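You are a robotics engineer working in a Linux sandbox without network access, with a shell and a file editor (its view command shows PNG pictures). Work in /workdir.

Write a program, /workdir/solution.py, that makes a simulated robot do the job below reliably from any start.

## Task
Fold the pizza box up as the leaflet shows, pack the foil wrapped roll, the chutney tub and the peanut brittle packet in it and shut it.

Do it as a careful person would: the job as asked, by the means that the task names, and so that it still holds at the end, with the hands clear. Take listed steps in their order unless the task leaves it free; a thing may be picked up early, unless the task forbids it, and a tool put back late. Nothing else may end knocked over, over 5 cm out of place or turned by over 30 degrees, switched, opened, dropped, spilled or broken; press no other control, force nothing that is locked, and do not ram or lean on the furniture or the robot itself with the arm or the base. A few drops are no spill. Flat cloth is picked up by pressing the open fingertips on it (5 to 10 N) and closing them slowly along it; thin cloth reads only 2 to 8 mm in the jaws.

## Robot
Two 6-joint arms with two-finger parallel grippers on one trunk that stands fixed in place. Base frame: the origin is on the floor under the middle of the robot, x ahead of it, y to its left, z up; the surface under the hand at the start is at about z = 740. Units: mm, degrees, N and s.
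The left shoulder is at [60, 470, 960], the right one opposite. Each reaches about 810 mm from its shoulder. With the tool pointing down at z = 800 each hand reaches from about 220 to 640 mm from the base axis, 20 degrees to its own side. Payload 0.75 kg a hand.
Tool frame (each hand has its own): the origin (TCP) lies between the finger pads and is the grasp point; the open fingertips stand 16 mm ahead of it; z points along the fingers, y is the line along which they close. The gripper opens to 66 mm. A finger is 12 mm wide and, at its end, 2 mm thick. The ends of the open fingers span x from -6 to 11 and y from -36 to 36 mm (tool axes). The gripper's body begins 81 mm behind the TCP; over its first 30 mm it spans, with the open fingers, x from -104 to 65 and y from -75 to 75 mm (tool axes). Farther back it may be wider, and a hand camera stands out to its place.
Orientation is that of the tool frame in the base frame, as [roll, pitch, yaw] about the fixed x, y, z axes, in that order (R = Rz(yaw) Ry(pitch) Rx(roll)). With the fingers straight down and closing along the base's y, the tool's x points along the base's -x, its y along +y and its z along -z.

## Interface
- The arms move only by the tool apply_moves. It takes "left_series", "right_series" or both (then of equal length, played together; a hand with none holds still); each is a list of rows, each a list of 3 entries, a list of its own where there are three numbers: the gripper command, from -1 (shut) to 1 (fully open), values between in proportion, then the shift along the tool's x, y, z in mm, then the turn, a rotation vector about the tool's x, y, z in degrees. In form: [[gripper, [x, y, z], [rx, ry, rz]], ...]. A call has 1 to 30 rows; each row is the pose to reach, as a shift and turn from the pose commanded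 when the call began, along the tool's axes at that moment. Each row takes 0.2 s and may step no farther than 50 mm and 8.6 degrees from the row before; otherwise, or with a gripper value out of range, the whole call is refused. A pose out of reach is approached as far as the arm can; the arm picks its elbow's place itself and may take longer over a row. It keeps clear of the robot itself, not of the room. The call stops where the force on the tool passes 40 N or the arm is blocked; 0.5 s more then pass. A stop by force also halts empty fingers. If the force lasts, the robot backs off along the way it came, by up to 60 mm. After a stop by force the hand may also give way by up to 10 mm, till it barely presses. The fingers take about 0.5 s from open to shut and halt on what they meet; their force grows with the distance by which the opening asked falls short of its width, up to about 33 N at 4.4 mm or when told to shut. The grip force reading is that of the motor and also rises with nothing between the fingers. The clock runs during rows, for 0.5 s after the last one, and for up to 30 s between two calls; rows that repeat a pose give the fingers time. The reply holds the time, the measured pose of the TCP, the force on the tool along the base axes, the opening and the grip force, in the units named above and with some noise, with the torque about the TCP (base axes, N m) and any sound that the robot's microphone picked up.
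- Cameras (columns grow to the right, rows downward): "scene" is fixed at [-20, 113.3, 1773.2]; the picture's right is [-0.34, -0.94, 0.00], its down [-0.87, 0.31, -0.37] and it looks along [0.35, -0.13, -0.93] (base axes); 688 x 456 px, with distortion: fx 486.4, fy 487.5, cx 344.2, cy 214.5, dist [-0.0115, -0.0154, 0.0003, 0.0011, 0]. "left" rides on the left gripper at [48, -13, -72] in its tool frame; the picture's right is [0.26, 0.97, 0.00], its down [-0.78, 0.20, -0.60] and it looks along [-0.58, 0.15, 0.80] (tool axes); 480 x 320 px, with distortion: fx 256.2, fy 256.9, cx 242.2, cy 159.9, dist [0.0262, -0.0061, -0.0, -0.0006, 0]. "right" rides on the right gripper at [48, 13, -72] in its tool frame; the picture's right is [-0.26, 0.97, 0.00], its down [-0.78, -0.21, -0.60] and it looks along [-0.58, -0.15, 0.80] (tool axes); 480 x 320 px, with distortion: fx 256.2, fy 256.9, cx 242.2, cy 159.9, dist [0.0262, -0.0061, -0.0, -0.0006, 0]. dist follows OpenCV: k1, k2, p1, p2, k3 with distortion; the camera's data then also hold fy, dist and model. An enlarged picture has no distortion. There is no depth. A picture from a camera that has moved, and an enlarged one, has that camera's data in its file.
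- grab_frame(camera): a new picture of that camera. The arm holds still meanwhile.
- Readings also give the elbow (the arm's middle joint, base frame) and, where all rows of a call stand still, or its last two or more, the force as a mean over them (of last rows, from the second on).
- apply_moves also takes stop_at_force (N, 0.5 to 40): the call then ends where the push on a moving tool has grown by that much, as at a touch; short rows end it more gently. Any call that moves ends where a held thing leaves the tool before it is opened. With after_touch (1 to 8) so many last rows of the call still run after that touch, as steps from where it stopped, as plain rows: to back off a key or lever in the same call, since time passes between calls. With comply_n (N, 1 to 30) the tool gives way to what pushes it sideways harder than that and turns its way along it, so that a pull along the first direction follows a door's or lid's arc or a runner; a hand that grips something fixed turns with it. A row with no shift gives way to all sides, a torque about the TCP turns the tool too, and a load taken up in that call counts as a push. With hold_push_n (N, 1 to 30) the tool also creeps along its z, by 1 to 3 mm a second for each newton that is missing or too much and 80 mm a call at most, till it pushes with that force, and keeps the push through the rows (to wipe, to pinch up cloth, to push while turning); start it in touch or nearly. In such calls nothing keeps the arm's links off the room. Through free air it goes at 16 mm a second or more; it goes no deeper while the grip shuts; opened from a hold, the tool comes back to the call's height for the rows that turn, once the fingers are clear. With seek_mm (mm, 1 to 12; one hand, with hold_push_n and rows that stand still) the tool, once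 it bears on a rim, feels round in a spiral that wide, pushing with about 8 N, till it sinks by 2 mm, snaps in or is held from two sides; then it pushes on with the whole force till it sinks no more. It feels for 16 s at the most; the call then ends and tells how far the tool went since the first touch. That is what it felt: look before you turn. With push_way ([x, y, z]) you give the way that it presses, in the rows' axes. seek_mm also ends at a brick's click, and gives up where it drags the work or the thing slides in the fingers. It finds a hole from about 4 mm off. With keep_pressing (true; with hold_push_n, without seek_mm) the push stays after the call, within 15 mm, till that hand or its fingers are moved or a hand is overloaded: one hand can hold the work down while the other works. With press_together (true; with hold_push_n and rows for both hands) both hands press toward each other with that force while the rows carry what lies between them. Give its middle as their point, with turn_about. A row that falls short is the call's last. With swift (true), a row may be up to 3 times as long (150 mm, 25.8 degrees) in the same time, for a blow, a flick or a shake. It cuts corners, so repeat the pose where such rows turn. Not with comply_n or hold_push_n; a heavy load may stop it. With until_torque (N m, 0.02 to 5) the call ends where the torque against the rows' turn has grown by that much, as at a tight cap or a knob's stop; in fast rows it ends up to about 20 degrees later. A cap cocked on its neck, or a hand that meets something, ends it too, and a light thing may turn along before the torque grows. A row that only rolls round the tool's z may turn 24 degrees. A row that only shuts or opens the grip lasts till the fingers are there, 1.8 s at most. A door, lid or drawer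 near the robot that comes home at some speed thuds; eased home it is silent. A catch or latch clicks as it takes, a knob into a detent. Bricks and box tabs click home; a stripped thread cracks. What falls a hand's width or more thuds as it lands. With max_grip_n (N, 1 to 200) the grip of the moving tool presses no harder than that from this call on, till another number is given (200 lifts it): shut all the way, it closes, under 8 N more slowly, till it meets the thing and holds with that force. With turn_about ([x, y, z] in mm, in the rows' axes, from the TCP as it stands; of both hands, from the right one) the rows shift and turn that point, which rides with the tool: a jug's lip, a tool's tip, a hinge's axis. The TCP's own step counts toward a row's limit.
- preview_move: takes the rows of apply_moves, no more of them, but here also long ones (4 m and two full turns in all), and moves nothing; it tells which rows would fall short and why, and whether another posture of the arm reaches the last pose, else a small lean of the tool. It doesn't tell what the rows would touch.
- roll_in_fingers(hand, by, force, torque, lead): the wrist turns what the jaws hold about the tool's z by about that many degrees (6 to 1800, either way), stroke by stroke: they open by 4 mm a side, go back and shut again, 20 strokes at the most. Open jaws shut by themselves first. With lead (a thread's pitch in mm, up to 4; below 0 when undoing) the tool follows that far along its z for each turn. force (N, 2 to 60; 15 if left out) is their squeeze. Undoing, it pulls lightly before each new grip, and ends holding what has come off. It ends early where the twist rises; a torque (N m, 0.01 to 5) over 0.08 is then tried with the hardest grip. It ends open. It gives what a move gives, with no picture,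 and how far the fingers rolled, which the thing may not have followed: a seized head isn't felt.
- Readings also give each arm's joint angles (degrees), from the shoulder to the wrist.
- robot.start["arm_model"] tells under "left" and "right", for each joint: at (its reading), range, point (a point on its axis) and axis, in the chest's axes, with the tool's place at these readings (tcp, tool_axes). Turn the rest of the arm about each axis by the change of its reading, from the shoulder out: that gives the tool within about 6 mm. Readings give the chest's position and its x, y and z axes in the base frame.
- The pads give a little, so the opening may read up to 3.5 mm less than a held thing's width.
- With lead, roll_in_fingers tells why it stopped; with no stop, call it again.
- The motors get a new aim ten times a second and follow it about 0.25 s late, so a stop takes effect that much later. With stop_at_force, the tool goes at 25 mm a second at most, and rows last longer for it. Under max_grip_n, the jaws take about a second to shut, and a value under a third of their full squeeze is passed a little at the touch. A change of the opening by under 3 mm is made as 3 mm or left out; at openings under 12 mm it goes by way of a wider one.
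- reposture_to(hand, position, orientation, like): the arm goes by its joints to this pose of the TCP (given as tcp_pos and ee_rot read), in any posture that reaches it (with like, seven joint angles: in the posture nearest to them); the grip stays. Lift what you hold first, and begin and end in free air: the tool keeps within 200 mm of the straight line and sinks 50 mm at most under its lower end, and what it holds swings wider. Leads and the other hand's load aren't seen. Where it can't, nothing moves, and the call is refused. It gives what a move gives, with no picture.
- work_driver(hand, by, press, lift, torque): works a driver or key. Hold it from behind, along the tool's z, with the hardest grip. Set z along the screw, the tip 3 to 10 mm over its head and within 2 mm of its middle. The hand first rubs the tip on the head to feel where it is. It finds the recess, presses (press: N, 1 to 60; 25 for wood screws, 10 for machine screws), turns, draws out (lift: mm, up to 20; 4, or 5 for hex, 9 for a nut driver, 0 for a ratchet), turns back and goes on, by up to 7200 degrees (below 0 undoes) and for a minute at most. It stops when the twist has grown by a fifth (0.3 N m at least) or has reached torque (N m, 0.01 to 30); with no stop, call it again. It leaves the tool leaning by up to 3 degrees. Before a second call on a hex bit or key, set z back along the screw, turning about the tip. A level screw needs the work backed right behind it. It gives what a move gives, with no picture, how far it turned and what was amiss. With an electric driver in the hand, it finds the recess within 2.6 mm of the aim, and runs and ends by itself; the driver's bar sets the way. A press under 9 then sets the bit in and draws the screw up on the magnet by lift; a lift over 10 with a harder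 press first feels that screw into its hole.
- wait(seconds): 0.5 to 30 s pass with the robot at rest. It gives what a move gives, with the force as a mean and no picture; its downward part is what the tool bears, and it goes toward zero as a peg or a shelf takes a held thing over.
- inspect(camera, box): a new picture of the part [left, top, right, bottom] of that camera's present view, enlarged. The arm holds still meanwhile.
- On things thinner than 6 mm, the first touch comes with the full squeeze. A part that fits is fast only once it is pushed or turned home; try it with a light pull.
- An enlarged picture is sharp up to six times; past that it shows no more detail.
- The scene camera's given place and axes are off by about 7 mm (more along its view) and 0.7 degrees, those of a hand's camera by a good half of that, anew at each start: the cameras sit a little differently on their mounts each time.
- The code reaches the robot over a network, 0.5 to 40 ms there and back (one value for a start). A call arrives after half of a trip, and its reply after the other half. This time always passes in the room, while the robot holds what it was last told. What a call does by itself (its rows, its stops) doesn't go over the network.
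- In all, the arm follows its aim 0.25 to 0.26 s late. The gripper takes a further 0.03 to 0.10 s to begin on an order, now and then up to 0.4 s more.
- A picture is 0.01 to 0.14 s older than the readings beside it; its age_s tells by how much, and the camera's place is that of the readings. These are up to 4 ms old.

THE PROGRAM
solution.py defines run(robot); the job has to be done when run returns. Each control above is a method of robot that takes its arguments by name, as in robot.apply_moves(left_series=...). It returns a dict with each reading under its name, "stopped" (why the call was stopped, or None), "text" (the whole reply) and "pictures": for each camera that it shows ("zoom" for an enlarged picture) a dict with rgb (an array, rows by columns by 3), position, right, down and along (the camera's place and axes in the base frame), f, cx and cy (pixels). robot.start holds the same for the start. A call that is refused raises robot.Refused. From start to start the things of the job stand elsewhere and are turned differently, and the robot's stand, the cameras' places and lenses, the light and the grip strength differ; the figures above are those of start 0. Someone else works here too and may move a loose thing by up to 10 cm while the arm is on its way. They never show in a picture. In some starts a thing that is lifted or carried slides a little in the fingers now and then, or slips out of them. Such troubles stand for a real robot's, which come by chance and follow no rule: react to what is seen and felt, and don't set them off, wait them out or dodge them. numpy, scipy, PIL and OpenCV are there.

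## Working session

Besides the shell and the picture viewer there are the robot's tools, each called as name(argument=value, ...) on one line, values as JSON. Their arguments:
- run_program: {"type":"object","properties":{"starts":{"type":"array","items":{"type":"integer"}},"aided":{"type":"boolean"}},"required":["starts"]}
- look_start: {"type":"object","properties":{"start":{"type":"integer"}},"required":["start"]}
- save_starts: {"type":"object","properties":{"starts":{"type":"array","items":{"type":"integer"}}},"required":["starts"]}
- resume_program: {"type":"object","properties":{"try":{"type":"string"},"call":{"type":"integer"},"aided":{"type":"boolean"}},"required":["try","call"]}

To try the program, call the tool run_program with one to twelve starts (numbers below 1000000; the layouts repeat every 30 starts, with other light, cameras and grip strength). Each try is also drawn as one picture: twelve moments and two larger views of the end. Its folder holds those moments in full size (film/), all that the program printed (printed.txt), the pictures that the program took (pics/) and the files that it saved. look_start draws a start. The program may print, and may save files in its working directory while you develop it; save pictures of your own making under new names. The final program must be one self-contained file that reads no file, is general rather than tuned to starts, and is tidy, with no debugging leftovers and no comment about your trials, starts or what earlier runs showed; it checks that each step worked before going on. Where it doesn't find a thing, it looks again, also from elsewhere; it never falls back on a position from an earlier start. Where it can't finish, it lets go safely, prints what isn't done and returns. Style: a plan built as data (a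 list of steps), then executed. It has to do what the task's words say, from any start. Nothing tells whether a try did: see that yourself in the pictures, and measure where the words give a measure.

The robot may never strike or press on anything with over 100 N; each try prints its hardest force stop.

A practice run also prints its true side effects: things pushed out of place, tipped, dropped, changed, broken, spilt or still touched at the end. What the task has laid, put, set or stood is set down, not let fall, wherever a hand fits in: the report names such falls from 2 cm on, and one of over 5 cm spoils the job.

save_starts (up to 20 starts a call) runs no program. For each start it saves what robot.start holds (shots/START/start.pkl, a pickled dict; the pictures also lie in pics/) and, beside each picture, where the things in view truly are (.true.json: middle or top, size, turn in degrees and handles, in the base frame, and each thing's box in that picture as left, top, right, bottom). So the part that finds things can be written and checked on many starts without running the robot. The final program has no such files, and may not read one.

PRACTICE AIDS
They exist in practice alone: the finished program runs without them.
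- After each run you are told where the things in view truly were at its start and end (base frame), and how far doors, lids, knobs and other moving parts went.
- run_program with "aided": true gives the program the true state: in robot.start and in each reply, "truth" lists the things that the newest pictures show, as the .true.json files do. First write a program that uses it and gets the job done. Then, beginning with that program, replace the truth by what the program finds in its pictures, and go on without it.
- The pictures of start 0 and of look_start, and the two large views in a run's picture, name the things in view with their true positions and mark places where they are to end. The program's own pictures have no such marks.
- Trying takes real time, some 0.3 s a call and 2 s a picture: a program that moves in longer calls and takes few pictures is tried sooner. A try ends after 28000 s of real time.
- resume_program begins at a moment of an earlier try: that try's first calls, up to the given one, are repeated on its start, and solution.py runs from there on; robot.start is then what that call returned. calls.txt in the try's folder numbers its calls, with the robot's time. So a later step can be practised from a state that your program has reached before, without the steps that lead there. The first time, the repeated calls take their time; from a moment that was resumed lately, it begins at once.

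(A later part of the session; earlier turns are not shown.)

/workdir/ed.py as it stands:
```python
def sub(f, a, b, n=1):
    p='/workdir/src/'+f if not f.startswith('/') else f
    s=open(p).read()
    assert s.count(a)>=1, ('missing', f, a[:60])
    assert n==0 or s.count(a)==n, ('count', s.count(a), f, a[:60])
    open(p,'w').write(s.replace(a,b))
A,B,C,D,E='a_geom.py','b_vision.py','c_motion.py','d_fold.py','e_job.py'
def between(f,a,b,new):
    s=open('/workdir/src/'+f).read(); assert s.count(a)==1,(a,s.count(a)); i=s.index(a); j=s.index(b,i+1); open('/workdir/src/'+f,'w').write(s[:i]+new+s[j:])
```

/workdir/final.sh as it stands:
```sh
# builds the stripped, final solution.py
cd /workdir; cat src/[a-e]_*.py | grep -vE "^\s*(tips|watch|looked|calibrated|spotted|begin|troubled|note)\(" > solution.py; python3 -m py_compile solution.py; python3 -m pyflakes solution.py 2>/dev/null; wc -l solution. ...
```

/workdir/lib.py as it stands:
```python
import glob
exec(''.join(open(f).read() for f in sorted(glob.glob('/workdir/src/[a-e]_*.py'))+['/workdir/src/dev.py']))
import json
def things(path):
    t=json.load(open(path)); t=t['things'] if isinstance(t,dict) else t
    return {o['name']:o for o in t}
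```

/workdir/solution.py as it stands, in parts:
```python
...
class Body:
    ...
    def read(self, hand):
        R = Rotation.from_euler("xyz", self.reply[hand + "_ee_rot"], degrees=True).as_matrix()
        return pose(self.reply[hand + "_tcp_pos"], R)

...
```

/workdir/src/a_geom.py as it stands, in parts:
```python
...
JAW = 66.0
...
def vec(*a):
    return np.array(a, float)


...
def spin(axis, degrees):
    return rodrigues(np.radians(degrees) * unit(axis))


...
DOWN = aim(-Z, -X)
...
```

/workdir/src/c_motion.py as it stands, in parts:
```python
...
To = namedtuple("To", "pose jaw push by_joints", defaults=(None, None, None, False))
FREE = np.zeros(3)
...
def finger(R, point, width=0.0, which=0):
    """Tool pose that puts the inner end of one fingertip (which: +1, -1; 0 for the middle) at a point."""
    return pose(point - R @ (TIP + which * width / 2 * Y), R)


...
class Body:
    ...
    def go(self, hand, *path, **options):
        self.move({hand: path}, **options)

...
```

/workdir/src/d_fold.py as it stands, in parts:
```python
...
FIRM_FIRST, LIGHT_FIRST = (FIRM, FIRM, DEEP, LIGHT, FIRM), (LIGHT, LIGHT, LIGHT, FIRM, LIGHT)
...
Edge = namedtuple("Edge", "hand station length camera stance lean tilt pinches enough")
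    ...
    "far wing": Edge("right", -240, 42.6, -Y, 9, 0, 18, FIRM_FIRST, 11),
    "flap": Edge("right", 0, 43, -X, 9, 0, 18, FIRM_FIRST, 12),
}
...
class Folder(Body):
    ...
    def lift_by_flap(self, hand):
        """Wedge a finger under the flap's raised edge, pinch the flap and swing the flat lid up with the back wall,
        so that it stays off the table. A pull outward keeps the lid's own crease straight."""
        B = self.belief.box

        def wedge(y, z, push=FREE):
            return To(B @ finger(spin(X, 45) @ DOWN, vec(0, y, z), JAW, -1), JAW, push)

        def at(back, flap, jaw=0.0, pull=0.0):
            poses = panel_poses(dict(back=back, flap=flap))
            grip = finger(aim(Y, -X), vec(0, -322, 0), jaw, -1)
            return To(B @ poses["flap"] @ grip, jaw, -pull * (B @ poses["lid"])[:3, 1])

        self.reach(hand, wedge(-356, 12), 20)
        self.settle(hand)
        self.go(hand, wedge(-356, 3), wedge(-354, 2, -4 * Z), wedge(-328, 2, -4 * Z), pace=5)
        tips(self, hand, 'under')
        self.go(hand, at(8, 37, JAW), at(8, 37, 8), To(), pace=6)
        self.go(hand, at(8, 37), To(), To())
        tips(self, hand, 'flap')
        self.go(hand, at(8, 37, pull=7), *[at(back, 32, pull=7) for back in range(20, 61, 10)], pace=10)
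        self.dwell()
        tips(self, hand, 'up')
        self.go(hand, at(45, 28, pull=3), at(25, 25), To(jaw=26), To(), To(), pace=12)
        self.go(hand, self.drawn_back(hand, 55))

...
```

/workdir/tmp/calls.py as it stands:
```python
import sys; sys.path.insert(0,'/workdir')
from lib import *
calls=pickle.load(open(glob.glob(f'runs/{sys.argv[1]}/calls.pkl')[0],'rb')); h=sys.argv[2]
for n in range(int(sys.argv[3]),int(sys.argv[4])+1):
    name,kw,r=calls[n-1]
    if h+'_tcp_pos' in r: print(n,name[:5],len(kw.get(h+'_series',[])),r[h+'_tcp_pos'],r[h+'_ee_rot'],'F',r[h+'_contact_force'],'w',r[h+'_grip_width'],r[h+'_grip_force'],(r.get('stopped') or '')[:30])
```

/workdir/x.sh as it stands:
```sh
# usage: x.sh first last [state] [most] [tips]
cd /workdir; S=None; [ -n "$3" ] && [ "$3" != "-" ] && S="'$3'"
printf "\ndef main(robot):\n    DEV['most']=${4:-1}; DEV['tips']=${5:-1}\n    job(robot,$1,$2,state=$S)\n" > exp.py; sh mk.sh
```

```bash
cd /workdir && python3 tmp/calls.py 146_start232 right 541 546; python3 tmp/calls.py 146_start232 right 571 577; python3 tmp/calls.py 146_start228 right 534 539; for s in 222 223 224 225 226 227 229 230 231 233; do n=$(grep -E "under r" runs/146_start$s/log.txt | tail -1 | cut -d' ' -f1); python3 tmp/calls.py 146_start$s right $((n-1)) $n | cut -c1-120; done; grep "STOP" runs/146_start232/log.txt | tail -1
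```

```text
542 apply 12 [386.3, -276.8, 907.4] [133.0, 0.4, 179.1] F [-7.0, -1.5, 2.2] w 65.9 0.2 
543 apply 4 [388.7, -276.8, 791.6] [133.2, 0.5, 178.4] F [-4.8, -1.7, 4.5] w 65.9 0.0 
544 apply 1 [389.7, -276.9, 791.1] [133.2, 0.6, 178.3] F [-7.4, -1.6, 5.0] w 65.9 0.1 
545 apply 9 [392.8, -275.6, 780.2] [133.8, -2.3, 174.4] F [0.1, 0.3, 1.5] w 65.7 0.0 stopped in row 9 (right hand):
546 apply 7 [391.0, -324.8, 828.4] [133.8, -2.3, 174.7] F [8.3, 0.0, -7.6] w 65.9 0.1 
571 repos 0 [272.0, -558.5, 1001.5] [177.6, 0.7, 179.8] F [5.7, -3.8, 0.2] w 65.9 0.1 
572 apply 12 [385.3, -276.0, 905.4] [133.0, 0.1, 179.6] F [-8.0, -1.5, 1.5] w 65.9 0.1 
573 apply 4 [387.2, -276.2, 790.8] [133.2, 0.6, 178.7] F [-6.5, -1.5, 4.8] w 65.9 0.1 
574 apply 1 [388.3, -276.8, 790.0] [133.5, 0.5, 178.6] F [-6.5, -1.5, 2.3] w 65.9 0.1 
575 apply 1 [389.3, -276.4, 792.0] [133.4, 0.8, 179.0] F [-0.5, 0.6, -7.4] w 65.9 0.1 
576 apply 9 [389.0, -249.8, 782.4] [133.4, 0.6, 178.5] F [-7.1, -2.8, 6.4] w 65.9 0.0 
577 apply 14 [390.7, -256.6, 806.6] [132.8, 0.7, 178.5] F [-3.0, -0.8, 3.1] w 11.8 0.1 
535 apply 12 [389.3, -268.6, 901.8] [135.0, 1.7, -177.7] F [-5.8, -1.4, 2.2] w 65.9 0.1 
536 apply 4 [388.6, -271.8, 788.5] [135.4, 1.3, -177.9] F [-6.6, -1.5, 4.8] w 65.9 0.0 
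537 apply 1 [389.0, -271.5, 786.2] [135.3, 1.3, -178.0] F [-6.0, -1.6, 5.7] w 65.9 0.0 
538 apply 9 [392.7, -269.4, 774.9] [135.7, -1.4, 177.6] F [2.1, -1.3, 2.7] w 65.2 0.0 stopped in row 9 (right hand):
539 apply 8 [392.3, -317.7, 821.7] [135.8, -1.0, 178.0] F [7.9, 1.4, -7.1] w 65.9 0.1 
576 apply 1 [382.0, -293.3, 796.8] [131.7, -2.3, 175.3] F [-6.7, -1.2, 3.6] w 63.6 0.2 
577 apply 9 [382.8, -267.4, 784.5] [132.1, -2.2, 174.9] F [-6.7, -2.4, 5.9] w 63.6 0.0 
555 apply 1 [383.4, -274.3, 783.9] [137.2, 1.5, -178.1] F [-0.6, 1.0, -6.6] w 65.3 0.1 
556 apply 9 [380.8, -248.7, 771.1] [137.2, 1.2, -178.7] F [-7.1, -2.7, 4.9] w 65.3 0.1 
555 apply 1 [379.5, -271.9, 789.3] [134.9, 0.1, -179.5] F [-0.6, 0.0, -7.6] w 64.1 0.1 
556 apply 9 [380.4, -245.8, 779.3] [135.3, 0.2, -179.7] F [-6.7, -2.9, 4.6] w 64.1 0.1 
507 apply 1 [386.2, -281.2, 790.9] [133.9, 0.9, -179.7] F [-4.3, -1.8, 3.6] w 64.5 0.1 
508 apply 9 [384.4, -254.8, 779.5] [134.0, 0.9, -179.5] F [-6.3, -2.6, 5.1] w 64.5 0.1 
584 apply 1 [386.0, -273.8, 783.4] [136.8, 3.1, -174.5] F [-6.8, -0.6, 4.8] w 63.8 0.1 
585 apply 9 [392.3, -259.5, 771.1] [137.1, 3.2, -177.5] F [-4.5, -7.1, 6.3] w 65.7 0.0 
529 apply 4 [380.0, -266.3, 786.7] [135.8, -2.9, -179.5] F [-6.9, -3.3, 5.5] w 65.5 0.0 
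530 apply 9 [377.6, -238.5, 774.3] [136.0, -3.1, -179.3] F [-7.2, -2.7, 5.3] w 65.5 0.1 
499 apply 1 [379.6, -271.8, 786.5] [135.4, -0.5, -177.3] F [-6.3, -0.4, 4.5] w 64.0 0.0 
500 apply 9 [376.8, -244.6, 775.4] [135.6, -0.9, -176.9] F [-6.6, -2.4, 4.5] w 64.0 0.0 
505 apply 4 [371.1, -277.3, 786.1] [136.4, -2.0, -178.8] F [-4.5, -1.6, 4.8] w 65.8 0.1 
506 apply 9 [368.9, -250.6, 773.9] [136.5, -2.1, -178.9] F [-6.3, -2.6, 4.5] w 65.8 0.1 
531 apply 1 [389.1, -281.3, 789.1] [134.8, -0.2, 176.4] F [3.6, 0.3, -5.5] w 65.4 0.0 
532 apply 9 [387.9, -254.1, 776.9] [135.4, -0.3, 176.5] F [-5.5, -2.5, 3.8] w 65.4 0.0 
510 apply 1 [390.6, -275.0, 784.6] [136.7, 0.0, 178.1] F [-6.0, -1.3, 4.4] w 65.6 0.1 
511 apply 9 [389.1, -249.0, 773.4] [137.1, -0.2, 178.4] F [-5.1, -2.5, 4.4] w 65.6 0.1 
STOP 560 stopped in row 9 (right hand): the force on the tool passed its limit at 43 N (the readings are from after the
```

```bash
cd /workdir && PYTHONPATH=. python3 - <<'EOF'
from ed import *
sub(D, '''        def wedge(y, z, push=FREE):
            return To(B @ finger(spin(X, 45) @ DOWN, vec(0, y, z), JAW, -1), JAW, push)
''', '''        def wedge(y, z):
            return To(B @ finger(spin(X, 45) @ DOWN, vec(0, y, z), JAW, -1), JAW)
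''')
sub(D, '''        self.go(hand, wedge(-356, 3), wedge(-354, 2, -4 * Z), wedge(-328, 2, -4 * Z), pace=5)
''', '''        self.go(hand, wedge(-354, 5.5), wedge(-328, 5.5), pace=5)
''')
sub(D, '"flap": Edge("right", 0, 43, -X, 9, 0, 18, FIRM_FIRST, 12)', '"flap": Edge("right", 0, 43, -X, 9, 0, 18, FIRM_FIRST, 14)')
EOF
for d in runs/14[36]_start*; do awk '/== 21.1/,/== 22.1/' $d/log.txt | grep -E "grip| start r" | sed -E 's/ [rl] [-0-9, ]+ e [-0-9,]+ w [0-9. ]+\|//' | cut -c1-60 | tr '\n' ';'; awk '/== 20.1/,/== 21.1/' $d/log.txt | grep -oE "flap=[-0-9/]+" | tail -1; done; sh x.sh 17 18 146_start232/s17 9 1
```

```text
633 start 386,68,746 -3 t3 flap=26 ;755 start ;675 start 383,64,744 -3 t2 flap=23 ;665 start 372,62,744 -2 t2 ;666 start flap=24 ;728 start ;697 start flap=25 ;794 start ;624 start flap=25 ;684 start flap=24 ;646 start ;745 start flap=22 ;767 start flap=24 ;713 start flap=26 ;706 start flap=21 ;747 start 382,63,743 -3 t1 flap=24 ;709 start 369,60,744 -4 t1 flap=24 ;738 start flap=22 ;676 start ;694 start 372,52,743 0 t1 flap=24 ;700 start ;737 start 358,53,745 -2 t2 flap=24 ;672 start flap=26 ;
```

resume_program(try="146_start232", call=507, aided=true)

```text
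start 232: the program ran to its end; ended at 1371 s after 100 calls; force stops 0; side effects: none; picture: runs/147_start232/film.png
truly, at the start (base frame, mm): pizza box middle [350.0, -183.0, 741.0], turned -170.0 degrees; foil wrapped roll middle [442.0, 111.0, 752.0], turned 55.0 degrees; pizza box inside top [350.0, -185.0, 743.0], turned -170.0 degrees; chutney tub middle [325.0, 107.0, 752.0], turned 16.0 degrees; peanut brittle packet middle [276.0, 205.0, 749.0], turned -27.0 degrees; pizza box inner wall middle [321.0, -16.0, 741.0], turned to -0.0 degrees (shut 90.0, open 0.0); pizza box back wall middle [369.0, -294.0, 741.0], turned to -0.0 degrees (shut 90.0, open 0.0); pizza box right side middle [244.0, -201.0, 741.0], turned to -0.0 degrees (shut 90.0, open 0.0); pizza box left side middle [455.0, -165.0, 741.0], turned to -0.0 degrees (shut 90.0, open 0.0); pizza box wall top middle [326.0, -44.0, 741.0], turned to -0.0 degrees (shut 90.0, open 0.0); pizza box right back ear middle [263.0, -311.0, 741.0], turned to 0.0 degrees (shut 90.0, open 0.0); pizza box left back ear middle [474.0, -275.0, 741.0], turned to 0.0 degrees (shut 90.0, open 0.0); pizza box left front ear middle [436.0, -54.0, 741.0], turned to -0.0 degrees (shut 90.0, open 0.0); pizza box front wall middle [331.0, -72.0, 741.0], turned to -0.0 degrees (shut 90.0, open 0.0); pizza box lid middle [387.0, -399.0, 741.0], turned to 0.0 degrees (shut 90.0, open 0.0); leaflet middle [641.0, -224.0, 873.0], turned -79.0 degrees
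truly, at the end (base frame, mm): pizza box middle [370.0, 51.0, 741.0], turned -180.0 degrees; foil wrapped roll middle [442.0, 206.0, 752.0], turned 0.0 degrees; pizza box inside top [370.0, 50.0, 743.0], turned -180.0 degrees; chutney tub middle [343.0, 280.0, 752.0], turned 62.0 degrees; peanut brittle packet middle [275.0, 346.0, 749.0], turned 44.0 degrees; pizza box lid flap middle [370.0, -268.0, 762.0], turned to 21.4 degrees (shut 90.0, open 0.0); pizza box wall top middle [370.0, 135.0, 793.0], turned to 78.5 degrees (shut 90.0, open 0.0); pizza box right front ear middle [317.0, 134.0, 768.0], turned to 89.9 degrees (shut 90.0, open 0.0); pizza box front wall middle [370.0, 138.0, 767.0], turned to 89.6 degrees (shut 90.0, open 0.0); pizza box inner wall middle [370.0, 131.0, 769.0], turned to 100.5 degrees (shut 90.0, open 0.0)
truly, parts that move: pizza box inner wall turns from 90 (shut) to 0 (open) degrees: -0 at the start, -0 to 142.6 on the way, 100.5 at the end; pizza box back wall turns from 90 (shut) to 0 (open) degrees: -0 at the start, -1.1 to 90.5 on the way, 0.7 at the end; pizza box right side turns from 90 (shut) to 0 (open) degrees: -0 at the start, -0 to 139.2 on the way, 88.6 at the end; pizza box left side turns from 90 (shut) to 0 (open) degrees: -0 at the start, -0 to 140.8 on the way, 88.6 at the end; pizza box wall top turns from 90 (shut) to 0 (open) degrees: -0 at the start, -0.6 to 87.7 on the way, 78.5 at the end; pizza box right back ear turns from 90 (shut) to 0 (open) degrees: 0 at the start, -9.5 to 146.3 on the way, 84.5 at the end; pizza box left back ear turns from 90 (shut) to 0 (open) degrees: 0 at the start, -12.8 to 144.4 on the way, 84.3 at the end; pizza box left front ear turns from 90 (shut) to 0 (open) degrees: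 -0 at the start, -12.8 to 146.4 on the way, 89.9 at the end
```

```bash
cd /workdir && cut -c1-170 runs/147_start232/log.txt | sed -n '8,30p'; cp -r src bak/src147; sh final.sh && python3 -c "import ast;ast.parse(open('solution.py').read())" && awk 'length>120' solution.py | wc -l && grep -nE "tips\(|watch\(|looked\(|calibrated\(|spotted\(|begin\(|troubled\(|note\(|open\(|pickle|truth" solution.py; wc -l solution.py; cp solution.py bak/final148.py; diff bak/final137.py solution.py | head -230
```

```text
542 grip 51.2 r 0,-291,1 -1,-341,-1 e 0,0,-2 w 49.7 11.2 | 376,75,742 0 t0 flap=8 
543 32 47.1 r 0,-295,2 0,-332,25 e 0,-2,-2 w 43.4 9.2 | 376,76,742 0 t0 flap=46 
550 look 94/94 377,79,0 e0,-1,0 flap=22/21
560 look 97 371,51,0 e0,-1,0
563 pin l -32,11,4 29,11,4 e -2,1,-2 w 60.5 0.0 | 371,52,741 0 t0 front=90 top=85 inner=94 nfe=90 ffe=90 
564 look 98 371,51,0 e0,-1,0 ns=89/89 fs=90/89 nbe=85/79 fbe=83/78
568 under r 0,-281,50 0,-327,4 e 0,1,-2 w 65.4 0.0 | 370,52,741 0 t0 flap=21 
570 flap r 0,-310,46 0,-311,44 e 0,4,0 w 2.1 20.9 | 370,51,741 0 t0 lid=5 flap=33 
572 up r -3,-189,204 -3,-191,204 e -3,4,-5 w 2.1 20.6 | 369,50,741 0 t0 top=79 inner=100 lid=20 nbe=85 fbe=85 flap=25 
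576 look 95 28 88 370,49,-0 e1,-2,-0 top=90/79 inner=90/100 back=22/18 lid=6/10 nbe=85/85 fbe=83/84
580 pushed r 27,-97,70 -22,-97,70 e 3,-4,-2 w 49.0 0.0 | 369,51,741 0 t0 back=76 lid=23 nbe=88 fbe=88 
582 upright r 28,-89,46 -22,-89,46 e 3,-1,2 w 49.4 1.0 | 370,51,741 0 t0 back=90 lid=15 
589 look 97 97 52 371,50,-0 e1,-1,-0 back=43 lid=10
== 18.1 lay the lid back on the table (call 589, 1311s)
592 pin l -32,11,4 29,11,4 e -2,1,-2 w 60.3 0.0 | back=41 lid=12 nbe=85 fbe=85 
593 look 99 371,50,-0 e1,-1,-0 back=43/41
597 end r 22,-262,7 -21,-262,7 e 0,0,0 w 43.0 0.0 | lid=2 flap=22 
599 flat r 20,-167,2 -23,-167,2 e -2,-3,-5 w 43.1 0.4 | back=0 lid=-0 
607 look 96 88 88 43 43 370,51,-0 e0,0,-0 back=1 lid=3
DONE call 607
END sim 1370.8 real 112 cpu 5
2064 solution.py
0
2064 solution.py
1015c1015
<     "flap": Edge("right", 0, 43, -X, 9, 0, 18, FIRM_FIRST, 12),
---
>     "flap": Edge("right", 0, 43, -X, 9, 0, 18, FIRM_FIRST, 14),
1026a1027,1032
> # Pushing the lid from behind: the back wall's angle, the lid's, and the station of the fingers. The nearer they are to
> # the lid's crease, the less that gives way instead of the back wall's.
> LID_UP = (35, 0, -283), (50, 0, -283), (66, 0, -240), (78, 0, -195), (88, 0, -157)
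> LID_DOWN = ((35, 0, -283), (50, 0, -283), (70, 4, -283), (88, 10, -283),
>             (90, 25, -270), (90, 40, -250), (90, 52, -232), (90, 64, -218))
> LID_AGAIN = (62, 52, -160), (76, 55, -160), (90, 58, -160), (90, 68, -162)
1034c1040,1041
<         """Frame at a point of a crease: x along it, y out to the unfolded panel's edge, z the way the panel rises."""
---
>         """Frame at a point of a crease: x along it, y out to the unfolded panel's edge, z the way the panel rises.
>         The lid is taken as pressed flat."""
1037c1044
<         return self.belief.box @ panel_poses(self.belief.angles)[parent] @ local
---
>         return self.belief.box @ panel_poses(dict(self.belief.angles, back=0, lid=0))[parent] @ local
1320,1322c1327,1348
<     def lift_lid(self, hand):
<         """Take the flat lid by a wing and swing it up with the back wall, so that it stays off the table."""
<         B, grip = self.belief.box, finger(leaning(hand, 40, False), vec(-77, -222, 27))
---
>     def lift_by_flap(self, hand):
>         """Wedge a finger under the flap's raised edge, pinch the flap and swing the flat lid up with the back wall,
>         so that it stays off the table. A pull outward keeps the lid's own crease straight."""
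>         B = self.belief.box
> 
>         def wedge(y, z):
>             return To(B @ finger(spin(X, 45) @ DOWN, vec(0, y, z), JAW, -1), JAW)
> 
>         def at(back, flap, jaw=0.0, pull=0.0):
>             poses = panel_poses(dict(back=back, flap=flap))
>             grip = finger(aim(Y, -X), vec(0, -322, 0), jaw, -1)
>             return To(B @ poses["flap"] @ grip, jaw, -pull * (B @ poses["lid"])[:3, 1])
> 
>         self.reach(hand, wedge(-356, 12), 20)
>         self.settle(hand)
>         self.go(hand, wedge(-354, 5.5), wedge(-328, 5.5), pace=5)
>         self.go(hand, at(8, 37, JAW), at(8, 37, 8), To(), pace=6)
>         self.go(hand, at(8, 37), To(), To())
>         self.go(hand, at(8, 37, pull=7), *[at(back, 32, pull=7) for back in range(20, 61, 10)], pace=10)
>         self.dwell()
>         self.go(hand, at(45, 28, pull=3), at(25, 25), To(jaw=26), To(), To(), pace=12)
>         self.go(hand, self.drawn_back(hand, 55))
1323a1350,1363
>     def lay_lid(self, hand):
>         """Come down in front of the raised lid, swing it back by its end and press it flat close to the back wall."""
>         def at(angle, radius=175, above=4):
>             point = vec(0, -86.5, CARD + above) + polar(180 - angle, radius)
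>             return To(self.belief.box @ finger(leaning(hand, 10, False), point), 44)
> 
>         self.reach(hand, at(84, above=90))
>         self.go(hand, *map(at, range(84, -1, -12)), pace=14)
>         self.go(hand, at(0, 78, 7), at(0, 78), To(push=-15 * Z), pace=8)
>         self.dwell(10)
>         self.unpin(hand)
> 
>     def lift_by_wing(self, hand):
>         """Take the flat lid by a folded wing and swing it up with the back wall, so that it stays off the table."""
1325c1365,1366
<             return To(B @ panel_poses(dict(back=angle))["lid"] @ grip)
---
>             grip = apply(panel_poses(dict(back=angle))["lid"], (-77, -222, 27))
>             return To(self.belief.box @ finger(leaning(hand, 40 - 0.75 * angle, False), grip))
1327c1368
<         self.reach(hand, To(B @ grip @ pose(-55 * Z), 26))
---
>         self.reach(hand, To(at(0).pose @ pose(-55 * Z), 26))
1331c1372
<         self.go(hand, *[at(angle) for angle in np.linspace(0, 60, 7)], pace=12)
---
>         self.go(hand, *map(at, range(0, 81, 10)), pace=12)
1333c1374
<         self.go(hand, at(45), at(30), To(jaw=26), To(), To(), pace=12)
---
>         self.go(hand, at(65), at(50), at(35), To(jaw=26), To(), To(), pace=12)
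1349a1391,1399
>     def stand_back(self, hand):
>         """Push the lid up, then the back wall itself against the ears, and let its crease set."""
>         B = self.belief.box
>         self.push_lid(hand, LID_UP)
>         self.go(hand, To(B @ finger(leaning(hand, 50, False), vec(0, -88, 44)), push=5 * B[:3, 1]), pace=8)
>         self.dwell()
>         self.go(hand, To(push=FREE), *[self.on_lid(hand, *stage) for stage in LID_UP[::-1]], pace=14)
>         self.go(hand, self.on_lid(hand, 35, 0, -350), self.raised(hand, 0, -90, 90))
> 
1404,1406d1453
< LID_UP = (35, 0), (50, 0), (70, 4), (88, 10)
< LID_DOWN = (90, 25, -270), (90, 40, -250), (90, 52, -232), (90, 64, -218)
< LID_AGAIN = (62, 52, -160), (76, 55, -160), (90, 58, -160), (90, 68, -162)      # a bent lid is soft: push by its hinge
1870,1871c1917,1921
<     def back_up(self):
<         self.place_box("lid")
---
>     def back_up(self, berth, lift):
>         """Lift the lid off the table, then push the back wall upright and let its crease set."""
>         if self.angle("back") < 12 and not self.start_edge("flap"):
>             return False
>         self.place_box(berth)
1875,1876c1925,1928
<             self.foresee(dict(back=18, lid=(-1, 2)), dict(back=(0, 1), lid=(0, 1)))
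<             self.lift_lid("right")
---
>             self.foresee(dict(back=21, lid=(-1, 2)), dict(back=(0, 1), lid=(0, 1)), dict(back=(4, 3), lid=25))
>             if self.angle("back") + self.angle("lid") > 10:
>                 self.lay_lid("right")
>             lift(self, "right")
1880,1884c1932,1933
<             self.foresee(dict(back=42, lid=(0, 4)), dict(back=self.angle("back")))
<             self.push_lid("right", LID_UP)
<             self.dwell()
<             self.go("right", *[self.on_lid("right", back, 2) for back in (70, 50, 38)], pace=14)
<             self.go("right", self.on_lid("right", 38, 2, -350), self.raised("right", 0, -90, 90))
---
>             self.foresee(dict(back=42, lid=(0, 4)), dict(back=42, lid=(14, 4)), dict(back=self.angle("back")))
>             self.stand_back("right")
1890a1940,1951
>     def lid_back(self):
>         """The wings and the flap can only be folded against the table."""
>         self.pin("left", (0, 10), 20)
>         self.look(shift=3)
>         self.foresee(dict(back=(1, 2), lid=(0, 2)), dict(back=15), dict(back=self.angle("back")))
>         self.lay_lid("right")
>         self.rest("right")
>         self.unpin("left")
>         self.rest("left")
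>         self.look(shift=3)
>         return self.angle("back") + self.angle("lid") < 8
> 
1898c1959
<         self.push_lid("right", LID_UP + LID_DOWN if self.angle("lid") < 40 else LID_AGAIN)
---
>         self.push_lid("right", LID_DOWN if self.angle("lid") < 40 else LID_AGAIN)
1961a2023,2024
>     Step("fold the back wall up", Worker.back_up, ("flap", Worker.lift_by_flap), 4),
>     Step("lay the lid back on the table", Worker.lid_back, (), 3),
1966c2029
<     Step("fold the back wall up", Worker.back_up, (), 3),
---
>     Step("raise the back wall again", Worker.back_up, ("lid", Worker.lift_by_wing), 3),
```

```bash
cd /workdir; cmp solution.py bak/final148.py
```

```text
(no output)
```

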